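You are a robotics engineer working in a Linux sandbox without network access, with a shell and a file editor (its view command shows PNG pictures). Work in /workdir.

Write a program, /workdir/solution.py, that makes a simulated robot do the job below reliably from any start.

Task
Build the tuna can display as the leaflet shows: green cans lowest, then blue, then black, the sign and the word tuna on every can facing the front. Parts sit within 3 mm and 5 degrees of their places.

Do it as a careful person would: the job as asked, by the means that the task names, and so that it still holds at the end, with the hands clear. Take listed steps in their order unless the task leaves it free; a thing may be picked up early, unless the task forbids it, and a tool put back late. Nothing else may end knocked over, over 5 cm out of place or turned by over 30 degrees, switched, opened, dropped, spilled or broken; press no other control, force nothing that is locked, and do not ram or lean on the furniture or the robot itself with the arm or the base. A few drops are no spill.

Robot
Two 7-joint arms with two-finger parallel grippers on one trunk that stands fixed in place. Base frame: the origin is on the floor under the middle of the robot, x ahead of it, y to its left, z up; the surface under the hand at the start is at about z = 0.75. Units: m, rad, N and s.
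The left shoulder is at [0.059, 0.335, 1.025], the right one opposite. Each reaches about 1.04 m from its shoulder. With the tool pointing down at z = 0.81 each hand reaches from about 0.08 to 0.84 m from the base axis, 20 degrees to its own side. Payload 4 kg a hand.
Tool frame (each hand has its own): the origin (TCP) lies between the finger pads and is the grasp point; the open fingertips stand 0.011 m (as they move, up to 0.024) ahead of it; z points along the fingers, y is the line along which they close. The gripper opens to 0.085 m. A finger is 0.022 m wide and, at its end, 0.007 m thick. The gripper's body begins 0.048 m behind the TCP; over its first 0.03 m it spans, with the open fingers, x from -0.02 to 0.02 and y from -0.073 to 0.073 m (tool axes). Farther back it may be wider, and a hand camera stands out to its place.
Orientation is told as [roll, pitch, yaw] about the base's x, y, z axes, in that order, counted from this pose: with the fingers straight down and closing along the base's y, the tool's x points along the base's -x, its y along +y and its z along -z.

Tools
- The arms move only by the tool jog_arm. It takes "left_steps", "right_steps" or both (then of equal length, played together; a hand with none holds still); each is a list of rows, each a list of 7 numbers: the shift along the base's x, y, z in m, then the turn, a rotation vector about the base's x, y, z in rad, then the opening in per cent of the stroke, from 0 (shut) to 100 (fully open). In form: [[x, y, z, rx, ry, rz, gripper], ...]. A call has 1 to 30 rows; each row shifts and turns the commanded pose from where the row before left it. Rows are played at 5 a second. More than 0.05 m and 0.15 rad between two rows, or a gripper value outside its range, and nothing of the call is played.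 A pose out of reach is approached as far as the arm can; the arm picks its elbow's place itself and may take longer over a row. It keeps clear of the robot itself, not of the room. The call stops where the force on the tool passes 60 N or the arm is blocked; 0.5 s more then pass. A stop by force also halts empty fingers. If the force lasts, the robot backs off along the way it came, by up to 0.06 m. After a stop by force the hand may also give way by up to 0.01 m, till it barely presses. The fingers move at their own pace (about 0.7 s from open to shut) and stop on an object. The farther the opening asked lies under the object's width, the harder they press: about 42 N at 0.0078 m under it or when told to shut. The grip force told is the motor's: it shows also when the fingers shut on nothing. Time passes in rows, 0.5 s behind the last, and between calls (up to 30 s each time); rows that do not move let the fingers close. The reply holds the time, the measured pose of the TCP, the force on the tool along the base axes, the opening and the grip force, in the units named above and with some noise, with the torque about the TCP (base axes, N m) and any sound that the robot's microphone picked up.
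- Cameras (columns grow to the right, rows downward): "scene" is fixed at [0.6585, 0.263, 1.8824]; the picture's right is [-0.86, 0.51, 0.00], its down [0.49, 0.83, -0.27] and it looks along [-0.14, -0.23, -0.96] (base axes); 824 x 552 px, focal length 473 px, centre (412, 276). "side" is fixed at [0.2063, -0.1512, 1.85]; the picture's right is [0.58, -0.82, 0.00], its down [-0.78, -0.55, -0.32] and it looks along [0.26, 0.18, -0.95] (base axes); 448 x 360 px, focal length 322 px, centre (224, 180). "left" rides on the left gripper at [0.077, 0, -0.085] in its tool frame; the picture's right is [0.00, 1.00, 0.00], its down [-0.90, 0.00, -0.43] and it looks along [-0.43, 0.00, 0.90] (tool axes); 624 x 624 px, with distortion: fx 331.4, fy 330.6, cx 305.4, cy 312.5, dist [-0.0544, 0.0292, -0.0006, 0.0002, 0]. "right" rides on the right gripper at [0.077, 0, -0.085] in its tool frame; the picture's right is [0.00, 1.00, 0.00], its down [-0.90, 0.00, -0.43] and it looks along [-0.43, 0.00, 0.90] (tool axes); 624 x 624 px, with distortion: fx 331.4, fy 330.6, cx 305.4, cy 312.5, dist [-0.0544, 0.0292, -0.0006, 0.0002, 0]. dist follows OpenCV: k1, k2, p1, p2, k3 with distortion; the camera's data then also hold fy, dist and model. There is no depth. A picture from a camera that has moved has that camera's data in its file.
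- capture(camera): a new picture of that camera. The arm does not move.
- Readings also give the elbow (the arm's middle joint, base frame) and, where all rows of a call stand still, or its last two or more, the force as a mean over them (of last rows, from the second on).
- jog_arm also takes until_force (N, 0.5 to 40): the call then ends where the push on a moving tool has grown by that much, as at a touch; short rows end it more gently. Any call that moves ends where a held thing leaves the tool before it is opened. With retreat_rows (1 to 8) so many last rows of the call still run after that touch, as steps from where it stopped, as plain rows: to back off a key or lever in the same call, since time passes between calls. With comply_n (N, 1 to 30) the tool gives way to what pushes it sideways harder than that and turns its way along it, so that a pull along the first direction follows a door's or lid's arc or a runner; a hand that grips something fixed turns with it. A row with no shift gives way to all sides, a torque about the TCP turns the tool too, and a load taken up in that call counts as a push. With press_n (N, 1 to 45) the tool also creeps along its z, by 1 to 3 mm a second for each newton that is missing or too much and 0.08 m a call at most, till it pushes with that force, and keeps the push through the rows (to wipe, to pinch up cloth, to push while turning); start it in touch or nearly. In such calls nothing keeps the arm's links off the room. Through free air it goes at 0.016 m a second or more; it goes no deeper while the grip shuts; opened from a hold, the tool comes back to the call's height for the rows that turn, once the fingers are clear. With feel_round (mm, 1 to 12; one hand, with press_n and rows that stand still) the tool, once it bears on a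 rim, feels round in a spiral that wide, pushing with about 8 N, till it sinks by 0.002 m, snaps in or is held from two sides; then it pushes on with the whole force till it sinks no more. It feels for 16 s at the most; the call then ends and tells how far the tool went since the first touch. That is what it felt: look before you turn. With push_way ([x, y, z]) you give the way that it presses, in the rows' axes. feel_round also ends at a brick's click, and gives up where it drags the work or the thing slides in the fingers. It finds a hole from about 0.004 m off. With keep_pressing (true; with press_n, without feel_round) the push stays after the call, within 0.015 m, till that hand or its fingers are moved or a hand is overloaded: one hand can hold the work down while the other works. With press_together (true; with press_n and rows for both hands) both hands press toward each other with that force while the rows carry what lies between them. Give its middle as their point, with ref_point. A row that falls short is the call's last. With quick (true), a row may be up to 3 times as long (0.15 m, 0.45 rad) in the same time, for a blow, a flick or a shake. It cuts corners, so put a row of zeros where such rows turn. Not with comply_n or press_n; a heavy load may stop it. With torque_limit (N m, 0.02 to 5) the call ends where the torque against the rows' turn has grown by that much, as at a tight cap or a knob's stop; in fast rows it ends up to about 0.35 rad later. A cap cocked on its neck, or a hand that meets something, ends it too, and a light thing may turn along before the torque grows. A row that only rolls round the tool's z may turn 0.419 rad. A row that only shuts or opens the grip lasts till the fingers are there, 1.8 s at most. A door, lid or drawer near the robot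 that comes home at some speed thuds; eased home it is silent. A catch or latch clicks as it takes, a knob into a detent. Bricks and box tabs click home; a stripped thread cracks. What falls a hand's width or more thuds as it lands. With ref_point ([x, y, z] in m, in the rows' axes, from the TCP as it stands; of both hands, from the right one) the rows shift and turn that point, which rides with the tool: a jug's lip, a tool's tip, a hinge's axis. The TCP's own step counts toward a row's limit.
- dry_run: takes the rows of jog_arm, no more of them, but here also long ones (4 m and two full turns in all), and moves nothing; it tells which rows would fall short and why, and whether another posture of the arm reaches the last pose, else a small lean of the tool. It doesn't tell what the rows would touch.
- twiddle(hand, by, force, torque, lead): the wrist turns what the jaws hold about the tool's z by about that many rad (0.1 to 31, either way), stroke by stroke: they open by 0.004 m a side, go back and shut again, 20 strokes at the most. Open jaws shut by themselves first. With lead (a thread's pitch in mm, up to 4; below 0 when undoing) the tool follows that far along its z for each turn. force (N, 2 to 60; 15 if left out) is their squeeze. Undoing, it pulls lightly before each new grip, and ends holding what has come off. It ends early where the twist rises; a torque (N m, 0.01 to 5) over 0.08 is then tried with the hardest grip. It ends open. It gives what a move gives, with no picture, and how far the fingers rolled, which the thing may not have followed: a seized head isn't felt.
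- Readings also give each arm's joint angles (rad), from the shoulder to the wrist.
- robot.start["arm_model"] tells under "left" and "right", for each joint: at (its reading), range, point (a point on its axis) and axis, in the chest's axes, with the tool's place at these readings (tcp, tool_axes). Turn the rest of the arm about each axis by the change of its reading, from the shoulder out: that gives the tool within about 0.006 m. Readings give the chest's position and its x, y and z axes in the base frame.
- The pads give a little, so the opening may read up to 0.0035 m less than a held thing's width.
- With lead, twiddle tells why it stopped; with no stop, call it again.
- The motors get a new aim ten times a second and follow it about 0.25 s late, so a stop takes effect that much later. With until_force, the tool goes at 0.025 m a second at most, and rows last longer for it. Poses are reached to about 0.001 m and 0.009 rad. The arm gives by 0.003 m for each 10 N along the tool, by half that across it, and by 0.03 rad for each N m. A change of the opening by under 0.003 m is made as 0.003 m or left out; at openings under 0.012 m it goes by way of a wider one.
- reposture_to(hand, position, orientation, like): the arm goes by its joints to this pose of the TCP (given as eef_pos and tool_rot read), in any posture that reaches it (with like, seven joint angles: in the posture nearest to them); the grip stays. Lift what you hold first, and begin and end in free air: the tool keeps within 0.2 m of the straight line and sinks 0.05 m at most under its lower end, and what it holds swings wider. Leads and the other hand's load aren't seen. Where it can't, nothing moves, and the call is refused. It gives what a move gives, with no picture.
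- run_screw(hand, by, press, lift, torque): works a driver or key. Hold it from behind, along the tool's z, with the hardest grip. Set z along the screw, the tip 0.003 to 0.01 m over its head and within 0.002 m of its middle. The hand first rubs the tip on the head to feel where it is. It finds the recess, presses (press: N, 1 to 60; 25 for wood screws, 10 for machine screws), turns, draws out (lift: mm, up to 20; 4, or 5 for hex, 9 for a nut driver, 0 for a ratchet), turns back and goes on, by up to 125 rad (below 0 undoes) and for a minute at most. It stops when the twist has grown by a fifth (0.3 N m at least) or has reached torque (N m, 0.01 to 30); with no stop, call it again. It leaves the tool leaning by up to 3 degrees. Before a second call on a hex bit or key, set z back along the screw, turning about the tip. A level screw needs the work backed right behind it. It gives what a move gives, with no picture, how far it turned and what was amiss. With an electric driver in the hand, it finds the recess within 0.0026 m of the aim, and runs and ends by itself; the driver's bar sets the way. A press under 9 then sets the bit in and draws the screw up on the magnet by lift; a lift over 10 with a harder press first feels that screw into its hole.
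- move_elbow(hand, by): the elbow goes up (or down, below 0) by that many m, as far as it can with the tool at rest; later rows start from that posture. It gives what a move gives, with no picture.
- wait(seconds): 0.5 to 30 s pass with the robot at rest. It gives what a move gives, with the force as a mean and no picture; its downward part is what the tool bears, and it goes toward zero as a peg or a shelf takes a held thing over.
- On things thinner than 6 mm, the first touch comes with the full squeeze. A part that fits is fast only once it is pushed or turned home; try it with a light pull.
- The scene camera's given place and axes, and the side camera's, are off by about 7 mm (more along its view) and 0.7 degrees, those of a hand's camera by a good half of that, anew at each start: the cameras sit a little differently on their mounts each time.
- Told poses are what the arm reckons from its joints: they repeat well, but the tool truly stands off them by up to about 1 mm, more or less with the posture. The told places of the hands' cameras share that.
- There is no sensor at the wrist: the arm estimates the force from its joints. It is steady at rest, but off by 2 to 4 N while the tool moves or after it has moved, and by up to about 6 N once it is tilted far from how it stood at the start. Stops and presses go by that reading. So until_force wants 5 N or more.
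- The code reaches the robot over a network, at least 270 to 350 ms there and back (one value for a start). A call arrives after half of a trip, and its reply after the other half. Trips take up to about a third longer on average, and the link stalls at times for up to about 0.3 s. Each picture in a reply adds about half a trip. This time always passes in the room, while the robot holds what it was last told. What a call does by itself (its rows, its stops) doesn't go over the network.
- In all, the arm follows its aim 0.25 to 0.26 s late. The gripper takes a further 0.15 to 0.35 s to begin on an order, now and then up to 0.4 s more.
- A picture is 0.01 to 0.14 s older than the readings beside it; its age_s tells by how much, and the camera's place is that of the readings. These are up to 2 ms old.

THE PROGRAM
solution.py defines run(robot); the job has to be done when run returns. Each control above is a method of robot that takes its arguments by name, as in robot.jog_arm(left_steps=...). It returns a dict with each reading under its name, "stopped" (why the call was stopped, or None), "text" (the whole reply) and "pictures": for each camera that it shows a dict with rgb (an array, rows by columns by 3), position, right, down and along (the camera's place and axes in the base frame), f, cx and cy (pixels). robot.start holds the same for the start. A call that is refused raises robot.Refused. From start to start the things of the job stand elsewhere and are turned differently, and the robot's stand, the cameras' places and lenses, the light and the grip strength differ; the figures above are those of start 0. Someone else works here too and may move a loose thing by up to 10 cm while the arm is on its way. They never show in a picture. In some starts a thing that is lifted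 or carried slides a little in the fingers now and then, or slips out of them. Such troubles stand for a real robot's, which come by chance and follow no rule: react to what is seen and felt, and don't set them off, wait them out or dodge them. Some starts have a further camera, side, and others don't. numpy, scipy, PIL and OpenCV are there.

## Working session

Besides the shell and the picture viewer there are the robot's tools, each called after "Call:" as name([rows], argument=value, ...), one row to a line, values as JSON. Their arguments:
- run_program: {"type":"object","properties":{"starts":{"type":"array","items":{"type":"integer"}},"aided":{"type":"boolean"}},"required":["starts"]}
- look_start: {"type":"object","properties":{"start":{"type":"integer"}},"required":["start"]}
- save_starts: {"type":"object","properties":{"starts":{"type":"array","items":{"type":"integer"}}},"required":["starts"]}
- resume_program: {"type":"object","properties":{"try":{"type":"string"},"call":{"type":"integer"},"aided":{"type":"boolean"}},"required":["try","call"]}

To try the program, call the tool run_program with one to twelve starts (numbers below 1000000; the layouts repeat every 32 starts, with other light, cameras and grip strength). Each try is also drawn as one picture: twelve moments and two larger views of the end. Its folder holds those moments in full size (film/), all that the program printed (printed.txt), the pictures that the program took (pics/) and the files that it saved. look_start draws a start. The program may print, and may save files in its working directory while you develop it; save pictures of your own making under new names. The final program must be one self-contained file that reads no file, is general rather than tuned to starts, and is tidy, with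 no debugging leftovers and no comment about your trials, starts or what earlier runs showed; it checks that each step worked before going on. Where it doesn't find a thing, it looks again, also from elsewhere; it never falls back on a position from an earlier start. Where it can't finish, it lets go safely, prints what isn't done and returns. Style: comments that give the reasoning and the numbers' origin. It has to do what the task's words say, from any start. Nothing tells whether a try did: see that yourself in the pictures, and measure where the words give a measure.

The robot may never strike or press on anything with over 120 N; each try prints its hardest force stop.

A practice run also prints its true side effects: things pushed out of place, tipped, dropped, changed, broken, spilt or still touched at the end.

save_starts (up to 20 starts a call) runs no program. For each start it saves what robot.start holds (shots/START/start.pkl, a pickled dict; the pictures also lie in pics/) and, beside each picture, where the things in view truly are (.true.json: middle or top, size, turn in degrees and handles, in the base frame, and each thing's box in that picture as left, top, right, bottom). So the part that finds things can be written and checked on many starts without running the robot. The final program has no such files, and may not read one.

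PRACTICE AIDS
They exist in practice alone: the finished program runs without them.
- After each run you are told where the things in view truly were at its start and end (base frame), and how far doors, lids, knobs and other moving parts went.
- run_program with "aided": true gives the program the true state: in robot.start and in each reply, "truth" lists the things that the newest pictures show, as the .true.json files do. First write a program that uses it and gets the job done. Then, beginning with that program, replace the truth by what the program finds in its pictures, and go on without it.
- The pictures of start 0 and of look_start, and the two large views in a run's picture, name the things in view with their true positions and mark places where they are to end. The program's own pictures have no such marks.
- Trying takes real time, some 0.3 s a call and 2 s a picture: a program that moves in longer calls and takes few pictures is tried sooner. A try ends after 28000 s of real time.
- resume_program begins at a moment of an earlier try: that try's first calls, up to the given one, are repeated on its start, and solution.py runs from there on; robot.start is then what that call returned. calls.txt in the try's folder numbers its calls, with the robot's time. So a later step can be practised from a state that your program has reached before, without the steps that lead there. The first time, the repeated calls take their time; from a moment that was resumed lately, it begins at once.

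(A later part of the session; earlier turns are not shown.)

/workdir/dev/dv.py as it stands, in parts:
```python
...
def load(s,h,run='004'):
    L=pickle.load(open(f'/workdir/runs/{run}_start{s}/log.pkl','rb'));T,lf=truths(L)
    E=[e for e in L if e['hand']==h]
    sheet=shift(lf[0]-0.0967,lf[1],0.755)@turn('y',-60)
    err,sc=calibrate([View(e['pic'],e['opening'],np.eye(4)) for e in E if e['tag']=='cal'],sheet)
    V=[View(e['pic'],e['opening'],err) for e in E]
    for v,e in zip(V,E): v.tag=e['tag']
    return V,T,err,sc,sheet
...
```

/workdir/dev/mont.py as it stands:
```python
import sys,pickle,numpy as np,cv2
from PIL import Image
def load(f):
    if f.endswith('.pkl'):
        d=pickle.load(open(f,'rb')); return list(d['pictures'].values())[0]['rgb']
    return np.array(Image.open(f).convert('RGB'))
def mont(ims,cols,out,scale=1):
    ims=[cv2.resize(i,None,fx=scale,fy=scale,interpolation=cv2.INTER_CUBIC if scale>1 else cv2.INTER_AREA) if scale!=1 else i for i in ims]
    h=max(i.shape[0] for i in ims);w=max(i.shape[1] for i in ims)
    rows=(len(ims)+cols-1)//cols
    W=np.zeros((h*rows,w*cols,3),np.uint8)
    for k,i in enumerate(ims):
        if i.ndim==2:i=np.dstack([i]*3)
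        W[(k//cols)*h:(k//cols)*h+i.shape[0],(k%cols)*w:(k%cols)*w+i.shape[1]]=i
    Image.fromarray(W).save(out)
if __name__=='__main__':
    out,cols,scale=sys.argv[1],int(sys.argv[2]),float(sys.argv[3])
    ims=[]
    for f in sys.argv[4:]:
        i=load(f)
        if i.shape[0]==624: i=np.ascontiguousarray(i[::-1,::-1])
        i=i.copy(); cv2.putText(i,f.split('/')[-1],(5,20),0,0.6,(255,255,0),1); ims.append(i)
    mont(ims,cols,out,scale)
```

Call:
run_program(starts=[0], aided=true)

```text
start 0: the program ran to its end; ended at 192 s after 125 calls; force stops 0; side effects: display sign is still touched; picture: runs/005_start0/film.png
truly, at the start (base frame, m): display base middle [0.558, 0.018, 0.772], turned -96.0 degrees; display post middle [0.718, -0.433, 0.756], turned -101.0 degrees; small sweet corn can middle [0.508, 0.219, 0.769], turned -64.0 degrees; small sweet corn can middle [0.533, 0.336, 0.769], turned -112.0 degrees; small sweet corn can middle [0.61, 0.234, 0.769], turned -121.0 degrees; small sweet corn can middle [0.637, 0.336, 0.769], turned -93.0 degrees; long shelf middle [0.748, 0.364, 0.755], turned -89.0 degrees; small spring water can middle [0.524, -0.197, 0.769], turned 173.0 degrees; small spring water can middle [0.501, -0.27, 0.769], turned 3.0 degrees; small spring water can middle [0.519, -0.391, 0.769], turned -41.0 degrees; short shelf middle [0.729, -0.31, 0.755], turned -90.0 degrees; small hot pepper can middle [0.615, -0.208, 0.769], turned -54.0 degrees; small hot pepper can middle [0.607, -0.328, 0.769], turned -100.0 degrees; display sign middle [0.82, -0.295, 0.775], turned -85.0 degrees; leaflet middle [0.766, 0.01, 0.883], turned -90.0 degrees
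truly, at the end (base frame, m): display base middle [0.558, 0.018, 0.772], turned -96.0 degrees; display post middle [0.718, -0.433, 0.756], turned -101.0 degrees; small sweet corn can middle [0.508, 0.219, 0.769], turned -64.0 degrees; small sweet corn can middle [0.533, 0.336, 0.769], turned -112.0 degrees; small sweet corn can middle [0.61, 0.234, 0.769], turned -121.0 degrees; small sweet corn can middle [0.637, 0.336, 0.769], turned -93.0 degrees; long shelf middle [0.748, 0.364, 0.755], turned -89.0 degrees; small spring water can middle [0.524, -0.197, 0.769], turned 173.0 degrees; small spring water can middle [0.501, -0.27, 0.769], turned 3.0 degrees; small spring water can middle [0.519, -0.391, 0.769], turned -41.0 degrees; short shelf middle [0.738, -0.308, 0.755], turned -90.0 degrees; small hot pepper can middle [0.615, -0.208, 0.769], turned -54.0 degrees; small hot pepper can middle [0.607, -0.328, 0.769], turned -100.0 degrees; display sign middle [0.499, -0.045, 0.998], turned 0.0 degrees; leaflet middle [0.766, 0.01, 0.883], turned -90.0 degrees
[0.5, 0, 0] [0. 0. 0.] [-0.1  0.  -0.1] [0. 0. 0.] [ 0.8  1.  -2.3]
[0.5, 0, 0] [1.61 0.57 0.29] [ 1.3  0.5 -0.1] [-0.03 -0.01 -0.  ] [ 0.1 -0.4 -2.6]
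[-0.5, 0, 0] [0.32 0.19 0.12] [ 0.   0.1 -0.1] [-0.   -0.02 -0.01] [ 0.3  0.6 -1.7]
[-0.5, 0, 0] [0.32 0.19 0.23] [0. 0. 0.] [-0.01 -0.02 -0.  ] [ 0.5  0.7 -1.6]
[0, 0.3, 0] [0.33 0.18 0.23] [0.1 0.1 0. ] [-0.01 -0.02 -0.01] [ 0.2  0.8 -1.7]
[0, 0.3, 0] [0.33 0.19 0.23] [0.1 0.1 0. ] [-0.   -0.02 -0.01] [ 0.4  0.4 -1.7]
[0, -0.3, 0] [0.33 0.19 0.23] [0.1 0.1 0. ] [-0.   -0.02 -0.01] [ 0.2  0.9 -1.4]
[0, -0.3, 0] [0.33 0.19 0.22] [0.1 0.  0. ] [-0.01 -0.02 -0.  ] [ 0.6  0.8 -1.8]
[0, 0, -10] [-0.16  0.16 -9.58] [-0.4  0.2 -9.8] [-0.02 -0.02 -0.02] [-0.9 -0.6 -0.4]
[0, 0, -10] [  0.53   0.08 -19.68] [  0.1  -0.3 -19.9] [-0.01 -0.02 -0.  ] [ 0.   0.4 -0.6]
[0, 0, 10] [  0.1    0.29 -10.1 ] [ -0.3   0.2 -10. ] [-0.01 -0.01  0.  ] [-1.7  1.5 -3.3]
[0, 0, 10] [-0.4   0.47 -0.03] [-0.6  0.2  0. ] [-0.03  0.    0.  ] [ 0.2 -0.3 -3.5]
down [ 755.3 -311.   774.3] [-0.5  2.  -0.6] 0.0604 None [-0.1   1.06 -0.29  1.07  0.34  0.84  2.92] {'t': 85.0, "right joints allow a turn about the tool's z of": [6.283, -0.349]}
grip [ 755.3 -310.8  774.8] [-0.1  2.  -0.2] 0.046 None [-0.1   1.06 -0.29  1.08  0.34  0.84  2.92] {'t': 87.2, "right joints allow a turn about the tool's z of": [6.283, -0.349]}
show [ 501.1  -59.3 1000.3] [-1.  -0.4  0.7] 0.046 None [-0.16  0.52 -0.33  1.76 -0.89  0.98  2.  ] {'t': 98.8, "right joints allow a turn about the tool's z of": [5.236, -2.793]}
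see [499.8  60.1 980.3] [-0.4 -0.7 -2. ] 0.0852 None [-0.43  1.02 -0.51  1.86 -1.28  1.22  2.74] {'t': 104.9, "left joints allow a turn about the tool's z of": [0.349, -5.76]}
put [ 755.3 -309.6  775.2] [ 1.3 -0.5 -1.9] 0.046 None [-0.17  1.1  -0.49  1.06  0.57  0.9   2.79] {'t': 143.8, "right joints allow a turn about the tool's z of": [6.283, -0.349]}
sign down [ 796.3 -297.   795. ] [0.6 0.1 0.4] 0.0785 None [ 0.19  0.97  0.3   1.33 -0.68  0.41 -0.99] {'t': 162.8, "right joints allow a turn about the tool's z of": [2.443, -5.411]}
sign grip [ 797.7 -297.2  799.3] [ 0.5 -0.2  4.6] 0.024 None [ 0.19  0.96  0.3   1.33 -0.68  0.4  -0.99] {'t': 167.2, "right joints allow a turn about the tool's z of": [2.443, -5.411]}
```

```bash
cd /workdir/dev; python3 - <<'E'
from dv import *
L=pickle.load(open('../runs/005_start0/log.pkl','rb'))
E=[e for e in L if e['tag'] not in('cal','step')]
print([e['tag'] for e in E])
mont([np.ascontiguousarray(e['pic']['rgb'][::-1,::-1]) for e in E],6,'m1.png',0.5)
E
```

```text
['hover', 'held', 'held', 'under', 'under', 'under', 'under', 'under', 'under', 'under', 'signhover', 'signhover', 'signheld', 'signheld', 'signunder', 'signunder', 'signunder', 'signunder']
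```

View /workdir/dev/m1.png

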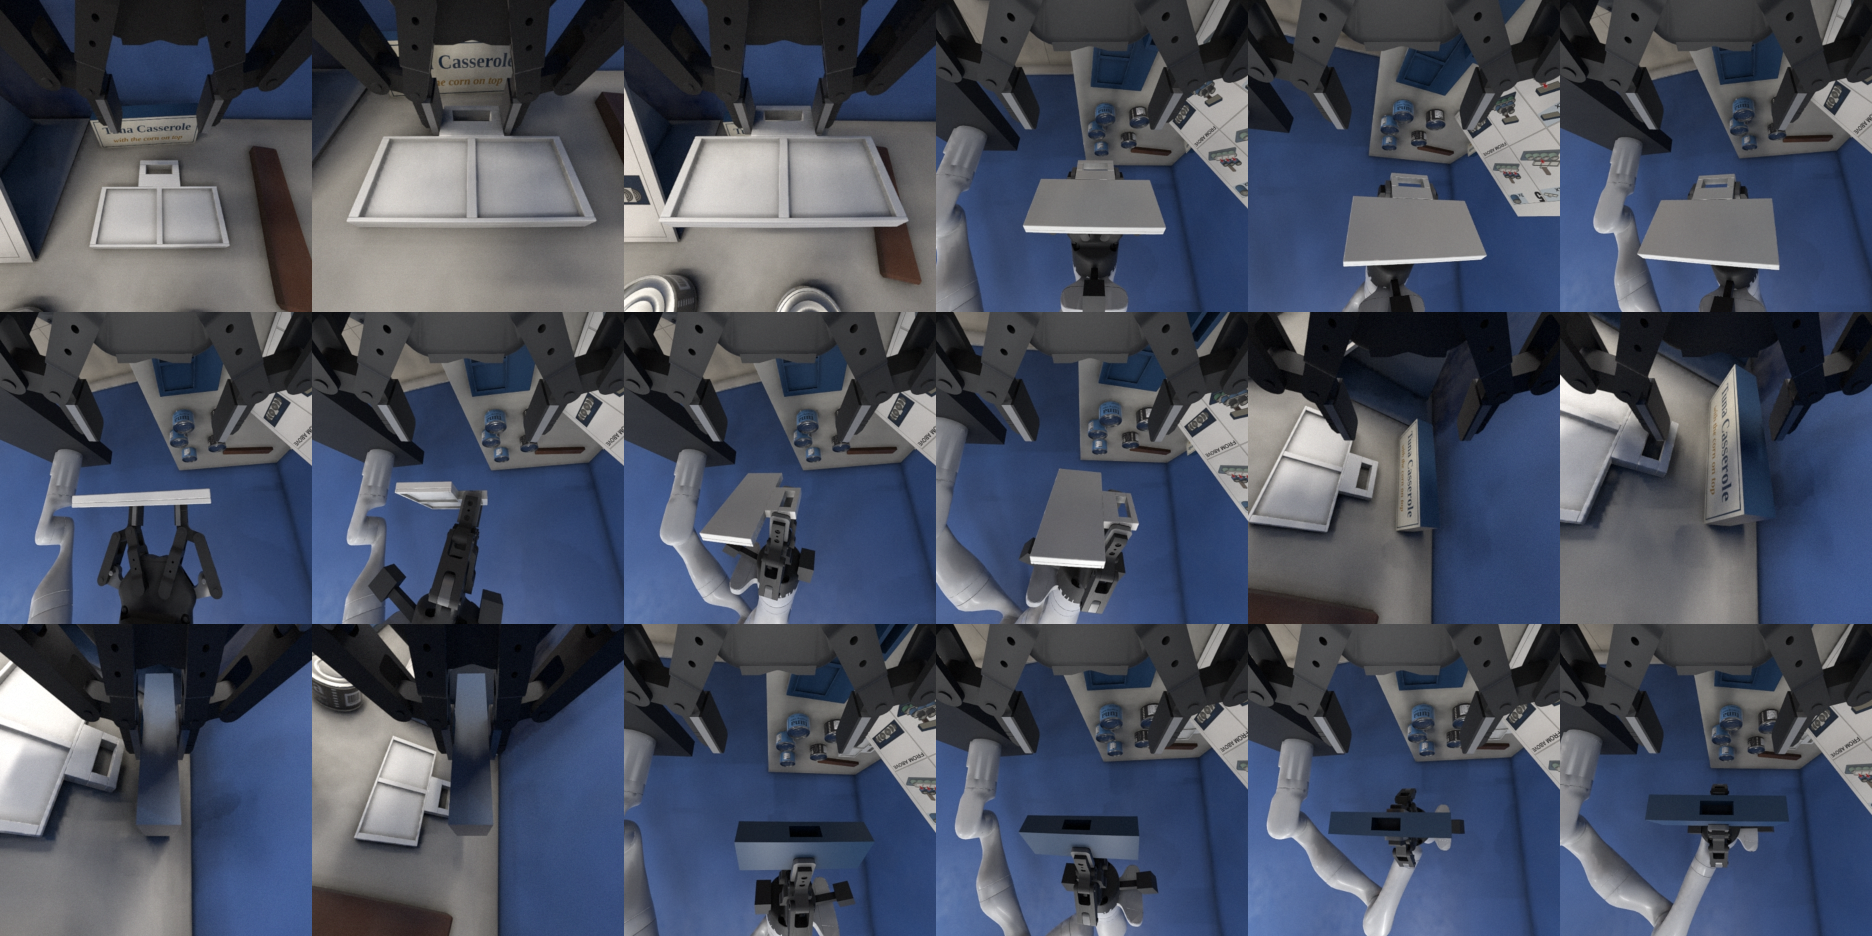

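```bash
cd /workdir && ls && cat src/a_geo.py
```

```text
dev
pics
runs
shots
solution.py
src
start0
"""Builds the tuna can display: post, green cans, long shelf, blue cans, short shelf,
black cans, sign, in the leaflet's order.

The fits leave less than a millimetre of play, so both hand cameras are calibrated first.
Every part is found by fitting the edges of its shape to pictures: on the table, again in
the fingers together with its place, and a last time after it has been let go. A part that
cannot go to its place with one grip is first set down nearer and turned.

Poses are 4 x 4 matrices in the base frame, in metres; angles are in degrees. A part's own
x points to its back, y to the left and z up, so at yaw 0 it faces the robot.
"""
import functools
import itertools
from dataclasses import dataclass, replace

import cv2
import numpy as np
from scipy import fft, ndimage, optimize
from scipy.spatial.transform import Rotation

MM = 0.001


# ---------------------------------------------------------------------------- poses

def shift(x=0.0, y=0.0, z=0.0):
    pose = np.eye(4)
    pose[:3, 3] = x, y, z
    return pose


def rotate(vector):
    """The pose for a rotation vector in rad."""
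    pose = np.eye(4)
    pose[:3, :3] = cv2.Rodrigues(np.array(vector, float))[0]
    return pose


def turn(axis, degrees):
    return rotate(np.eye(3)["xyz".index(axis)] * np.radians(degrees))


def inv(pose):
    return np.linalg.inv(pose)


def apply(pose, points):
    return np.asarray(points) @ pose[:3, :3].T + pose[:3, 3]


def origin(pose):
    return pose[:3, 3].copy()


def wrap(degrees):
    return (degrees + 180.0) % 360.0 - 180.0


def yaw_of(pose):
    return np.degrees(np.arctan2(-pose[0, 1], pose[1, 1]))


def tilt_of(pose):
    return np.degrees(np.arccos(np.clip(pose[2, 2], -1, 1)))


def rotation_between(a, b):
    return Rotation.from_matrix(b[:3, :3] @ a[:3, :3].T).as_rotvec()


def distance(a, b):
    return np.linalg.norm(origin(a) - origin(b))


def angle(a, b):
    return np.degrees(np.linalg.norm(rotation_between(a, b)))


def unit(vectors):
    return vectors / (np.linalg.norm(vectors, axis=-1, keepdims=True) + 1e-12)


def tool_pose(x, y, z, yaw=0.0, lean=0.0, roll=0.0):
    """Fingers down. Yaw 0 has the camera toward the robot; the hand leans to the camera's side."""
    down = np.diag([-1.0, 1.0, -1.0, 1.0])
    return shift(x, y, z) @ turn("z", yaw) @ turn("y", -lean) @ turn("x", roll) @ down


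def spin_between(a, b):
    """The share of the rotation from a to b that is about the vertical."""
    _, _, z, w = Rotation.from_matrix(b[:3, :3] @ a[:3, :3].T).as_quat()
    return wrap(2 * np.degrees(np.arctan2(z, w)))


def line(a, b, step=0.03, spin=None):
    """Poses from a to b, one for each row of jog_arm. The turn about the vertical is kept
    apart from the rest: a held part stays level, and spin can go the long way round."""
    spin = spin_between(a, b) if spin is None else spin
    rest = rotation_between(a, turn("z", -spin) @ b)
    swept = np.radians(abs(spin)) + np.linalg.norm(rest)
    rows = int(np.ceil(max(distance(a, b) / step, swept / 0.14, 1)))  # a row may turn 0.15 rad
    centred = shift(*-origin(a)) @ a
    return [shift(*((1 - s) * origin(a) + s * origin(b)))
            @ turn("z", s * spin) @ rotate(s * rest) @ centred
            for s in np.arange(1, rows + 1) / rows]


# ---------------------------------------------------------------------------- shapes

class Boxes:
    """A solid made of boxes (x0, x1, y0, y1, z0, z1), given in mm."""

    def __init__(self, *boxes, spacing=3):
        corners = np.sort(np.array(boxes, float).reshape(-1, 3, 2), axis=2) * MM
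        self.low, self.high = corners[..., 0], corners[..., 1]
        self.spacing = spacing * MM

    def distance(self, points):
        beyond = np.maximum(self.low[:, None] - points, points - self.high[:, None])
        outside = np.linalg.norm(np.maximum(beyond, 0), axis=2)
        return (outside + np.minimum(beyond.max(axis=2), 0)).min(axis=0)

    def hides(self, points, eye, grow):
        """For each point, whether the solid, grown by that much, is in the way to the eye."""
        ray = eye - points + 1e-12
        a = (self.low[:, None] - grow - points) / ray
        b = (self.high[:, None] + grow - points) / ray
        enter, leave = np.minimum(a, b).max(axis=2), np.maximum(a, b).min(axis=2)
        return (np.maximum(enter, 0) < np.minimum(leave, 1)).any(axis=0)

    def skin(self):
        """Points on the surface, closer together than the thinnest part is thick."""
        points = []
        for low, high in zip(self.low, self.high):
            ticks = [np.linspace(a, b, int((b - a) / 0.009) + 2) for a, b in zip(low, high)]
            grid = np.stack(np.meshgrid(*ticks), axis=-1).reshape(-1, 3)
            points.append(grid[((grid == low) | (grid == high)).any(axis=1)])
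        return np.concatenate(points)

    def ridges(self):
        """Points on the convex edges, the edges' directions, and their two faces' normals."""
        rows = []
        for (low, high), along in itertools.product(zip(self.low, self.high), range(3)):
            i, j = (along + 1) % 3, (along + 2) % 3
            count = int((high[along] - low[along]) / self.spacing)
            for si, sj in itertools.product((-1, 1), repeat=2):
                a, b = si * np.eye(3)[i], sj * np.eye(3)[j]
                for s in np.arange(1, count) / max(count, 1):
                    point = np.where(a + b > 0, high, low)
                    point[along] += s * (high[along] - low[along])
                    rows.append((point, np.eye(3)[along], a, b))
        points, ways, a, b = np.array(rows).transpose(1, 0, 2)
        free = np.all([self.distance(points + 0.2 * MM * probe) > 0
                       for probe in (a + b, a - b, b - a)], axis=0)
        return points[free], ways[free], a[free], b[free]

    def edges(self, eye):
        """The edge points that the eye sees, and the edges' directions."""
        points, ways, a, b = self.ridges
        seen = ~self.hides(points + 0.05 * MM * (a + b), eye, 0)
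        return points[seen], ways[seen]


class Cylinder:
    """A solid round the z axis, given in mm."""

    def __init__(self, radius, bottom, top):
        self.radius, self.bottom, self.top = radius * MM, bottom * MM, top * MM

    def distance(self, points):
        side = np.hypot(points[:, 0], points[:, 1]) - self.radius
        ends = np.maximum(self.bottom - points[:, 2], points[:, 2] - self.top)
        return (np.hypot(np.maximum(side, 0), np.maximum(ends, 0))
                + np.minimum(np.maximum(side, ends), 0))

    def hides(self, points, eye, grow):
        ray = eye - points + 1e-12
        a, b = (ray[:, :2] ** 2).sum(axis=1), (ray * points)[:, :2].sum(axis=1)
        c = (points[:, :2] ** 2).sum(axis=1) - (self.radius + grow) ** 2
        root = np.sqrt(np.maximum(b * b - a * c, 0))
        ends = (np.array([[self.bottom - grow], [self.top + grow]]) - points[:, 2]) / ray[:, 2]
        enter = np.maximum((-b - root) / a, ends.min(axis=0))
        leave = np.minimum((-b + root) / a, ends.max(axis=0))
        return np.maximum(enter, 0) < np.minimum(leave, 1)

    def wall(self, radians, heights):
        radians, heights = np.broadcast_arrays(radians, heights)
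        return np.stack([self.radius * np.cos(radians), self.radius * np.sin(radians), heights], -1)

    def skin(self):
        heights = np.linspace(self.bottom, self.top, int((self.top - self.bottom) / 0.02) + 2)
        return self.wall(np.radians(np.arange(0, 360, 15)), heights[:, None]).reshape(-1, 3)


@dataclass(eq=False)
class Thing:
    kind: str
    shape: object
    pose: np.ndarray

    def at(self, pose):
        return replace(self, pose=pose)

    def distance(self, points):
        return self.shape.distance(apply(inv(self.pose), points))

    def hides(self, points, eye, grow=1.5 * MM):
        back = inv(self.pose)
        return self.shape.hides(apply(back, points), apply(back, eye), grow)

    @property
    def skin(self):
        return apply(self.pose, self.shape.skin)


def clearance(points, things):
    return min((thing.distance(points).min() for thing in things), default=1.0)


# ---------------------------------------------------------------------------- the kit
# Sizes in mm, measured in calibrated close-up pictures.

PITCH = 60           # from pocket to pocket
POCKET = 54.4        # inner width, for cans of 53
RIM = 3              # height and width of the pockets' rims
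ROW_X = -52          # the pockets' middle, from the post
PLATE, SOCKET_TOP, SHELF_FLOOR, CAN_HEIGHT, POST_LENGTH = 12, 44, 8, 38, 164
SIGN_SOCKET = 30     # how far the sign goes down over the post


class Can(Cylinder):
    def edges(self, eye):
        """The outline: the lid's rim, both flanks, and the near half of the foot."""
        facing = np.arctan2(eye[1], eye[0])
        half = np.arccos(min(self.radius / np.hypot(eye[0], eye[1]), 1))
        ring = np.radians(np.arange(-177, 180, 6))
        rims = [(ring[abs(ring) > half], self.top - 0.3 * MM),
                (ring[abs(ring) < half], self.top - 1.8 * MM),
                (ring[abs(ring) < half], 0.3 * MM)]
        points = [self.wall(facing + arc, height) for arc, height in rims]
        ways = [np.cross([0, 0, 1], p) / self.radius for p in points]
        if half > 0.5:
            heights = np.linspace(0.004, self.top - 0.004, 11)
            points += [self.wall(facing + side, heights) for side in (-half, half)]
            ways += [np.tile([0.0, 0.0, 1.0], (22, 1))]
        return np.concatenate(points), np.concatenate(ways)


def pocket_rims(count, floor):
    front, back, top = ROW_X - POCKET / 2, ROW_X + POCKET / 2, floor + RIM
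    middles = (np.arange(count) - (count - 1) / 2) * PITCH
    end = middles[-1] + POCKET / 2 + PITCH - POCKET
    boxes = [(front - RIM, front, -end, end, floor, top), (back, back + RIM, -end, end, floor, top)]
    return boxes + [(front, back, a, b, floor, top)
                    for a, b in zip([-end, *(middles + POCKET / 2)], [*(middles - POCKET / 2), end])]


def collar(front, bottom, top):
    """The four walls round a hole for the post, which is 12 by 30."""
    return [(front, -6.5, -23.5, 23.5, bottom, top), (6.5, 12.5, -23.5, 23.5, bottom, top),
            (-6.5, 6.5, -23.5, -15.5, bottom, top), (-6.5, 6.5, 15.5, 23.5, bottom, top)]


def shelf(count):
    rims = pocket_rims(count, SHELF_FLOOR)
    front, back, end = rims[0][0], rims[1][1], rims[0][3]
    return Boxes((front, back, -end, end, 0, SHELF_FLOOR), *rims, *collar(back, 0, SHELF_FLOOR))


# The base, the shelves and the sign have their origin on the post's axis, at their foot.
CAN = Can(26.5, 0, CAN_HEIGHT)
CANS = ("green can", "blue can", "black can")
SHAPES = {
    "base": Boxes((-92, 24, -135, 135, 0, PLATE), *pocket_rims(4, PLATE),
                  *collar(-12.5, PLATE, SOCKET_TOP)),
    "post": Boxes((-6, 6, -15, 15, -POST_LENGTH / 2, POST_LENGTH / 2)),
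    "long shelf": shelf(3),
    "short shelf": shelf(2),
    "sign": Boxes((-12, 12, -65, 65, 0, 50)),
    **dict.fromkeys(CANS, CAN),
}


def part(kind, pose):
    return Thing(kind, SHAPES[kind], pose)


# ---------------------------------------------------------------------------- the hand

def tip_ahead(opening):
    """How far the fingertips stand ahead of the TCP. They swing on links 57 mm long, which
    gives the 11 mm (open) to 24 mm (shut) of the gripper's description."""
    return np.sqrt(0.0572 ** 2 - (opening / 2 - 0.005) ** 2) - 0.0322


@functools.lru_cache(maxsize=None)
def hand_pieces(opening_mm):
    """The hand in its tool frame, in mm, as measured in pictures from the other hand."""
    pad, tip = opening_mm / 2, tip_ahead(opening_mm * MM) / MM

    def link(y0, z0, y1, z1, half_width):
        pose = shift(0, y0 * MM, z0 * MM) @ turn("x", np.degrees(np.arctan2(z1 - z0, y1 - y0)))
        return Boxes((-half_width, half_width, 0, np.hypot(y1 - y0, z1 - z0), -6, 6)), pose

    finger = [(Boxes((-11, 11, pad, pad + 7, tip - 38, tip),
                     (-9, 9, pad + 7, pad + 12, tip - 42, tip - 5),
                     (-14, 14, pad + 5, pad + 28, tip - 53, tip - 40)), np.eye(4)),
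              link(pad + 9, tip - 40, 13, -75, 20),
              link(pad + 24, tip - 41, 59, tip - 98, 14)]
    pieces = [(shape, turn("z", side) @ pose) for side in (0, 180) for shape, pose in finger]
    body = Boxes((-16, 16, -22, 22, -60, -47),       # palm
                 (-18, 18, -55, 55, -100, -60),
                 (-56, -30, -18, 18, -118, -80),     # box opposite the camera
                 (35, 72, -46, 46, -166, -134))      # housing at the wrist
    pieces += [(body, np.eye(4)), (Cylinder(39, -240, -98), np.eye(4)),
               (Cylinder(52, -355, -240), np.eye(4))]
    return [Thing("hand", shape, pose) for shape, pose in pieces]


# The hand camera in the tool frame, as described; its case is a 26 mm cube behind the lens.
CAMERA_MOUNT = shift(0.0767, 0, -0.0843) @ turn("z", 90) @ turn("x", -25.5)
CAMERA_CASE = Thing("hand", Boxes((-13, 13, -13, 13, -27, 0)), CAMERA_MOUNT)
FULL_OPENING = 0.085


@functools.lru_cache(maxsize=None)
def hand_skin(opening_mm):
    return np.concatenate([piece.skin for piece in hand_pieces(opening_mm) + [CAMERA_CASE]])
```

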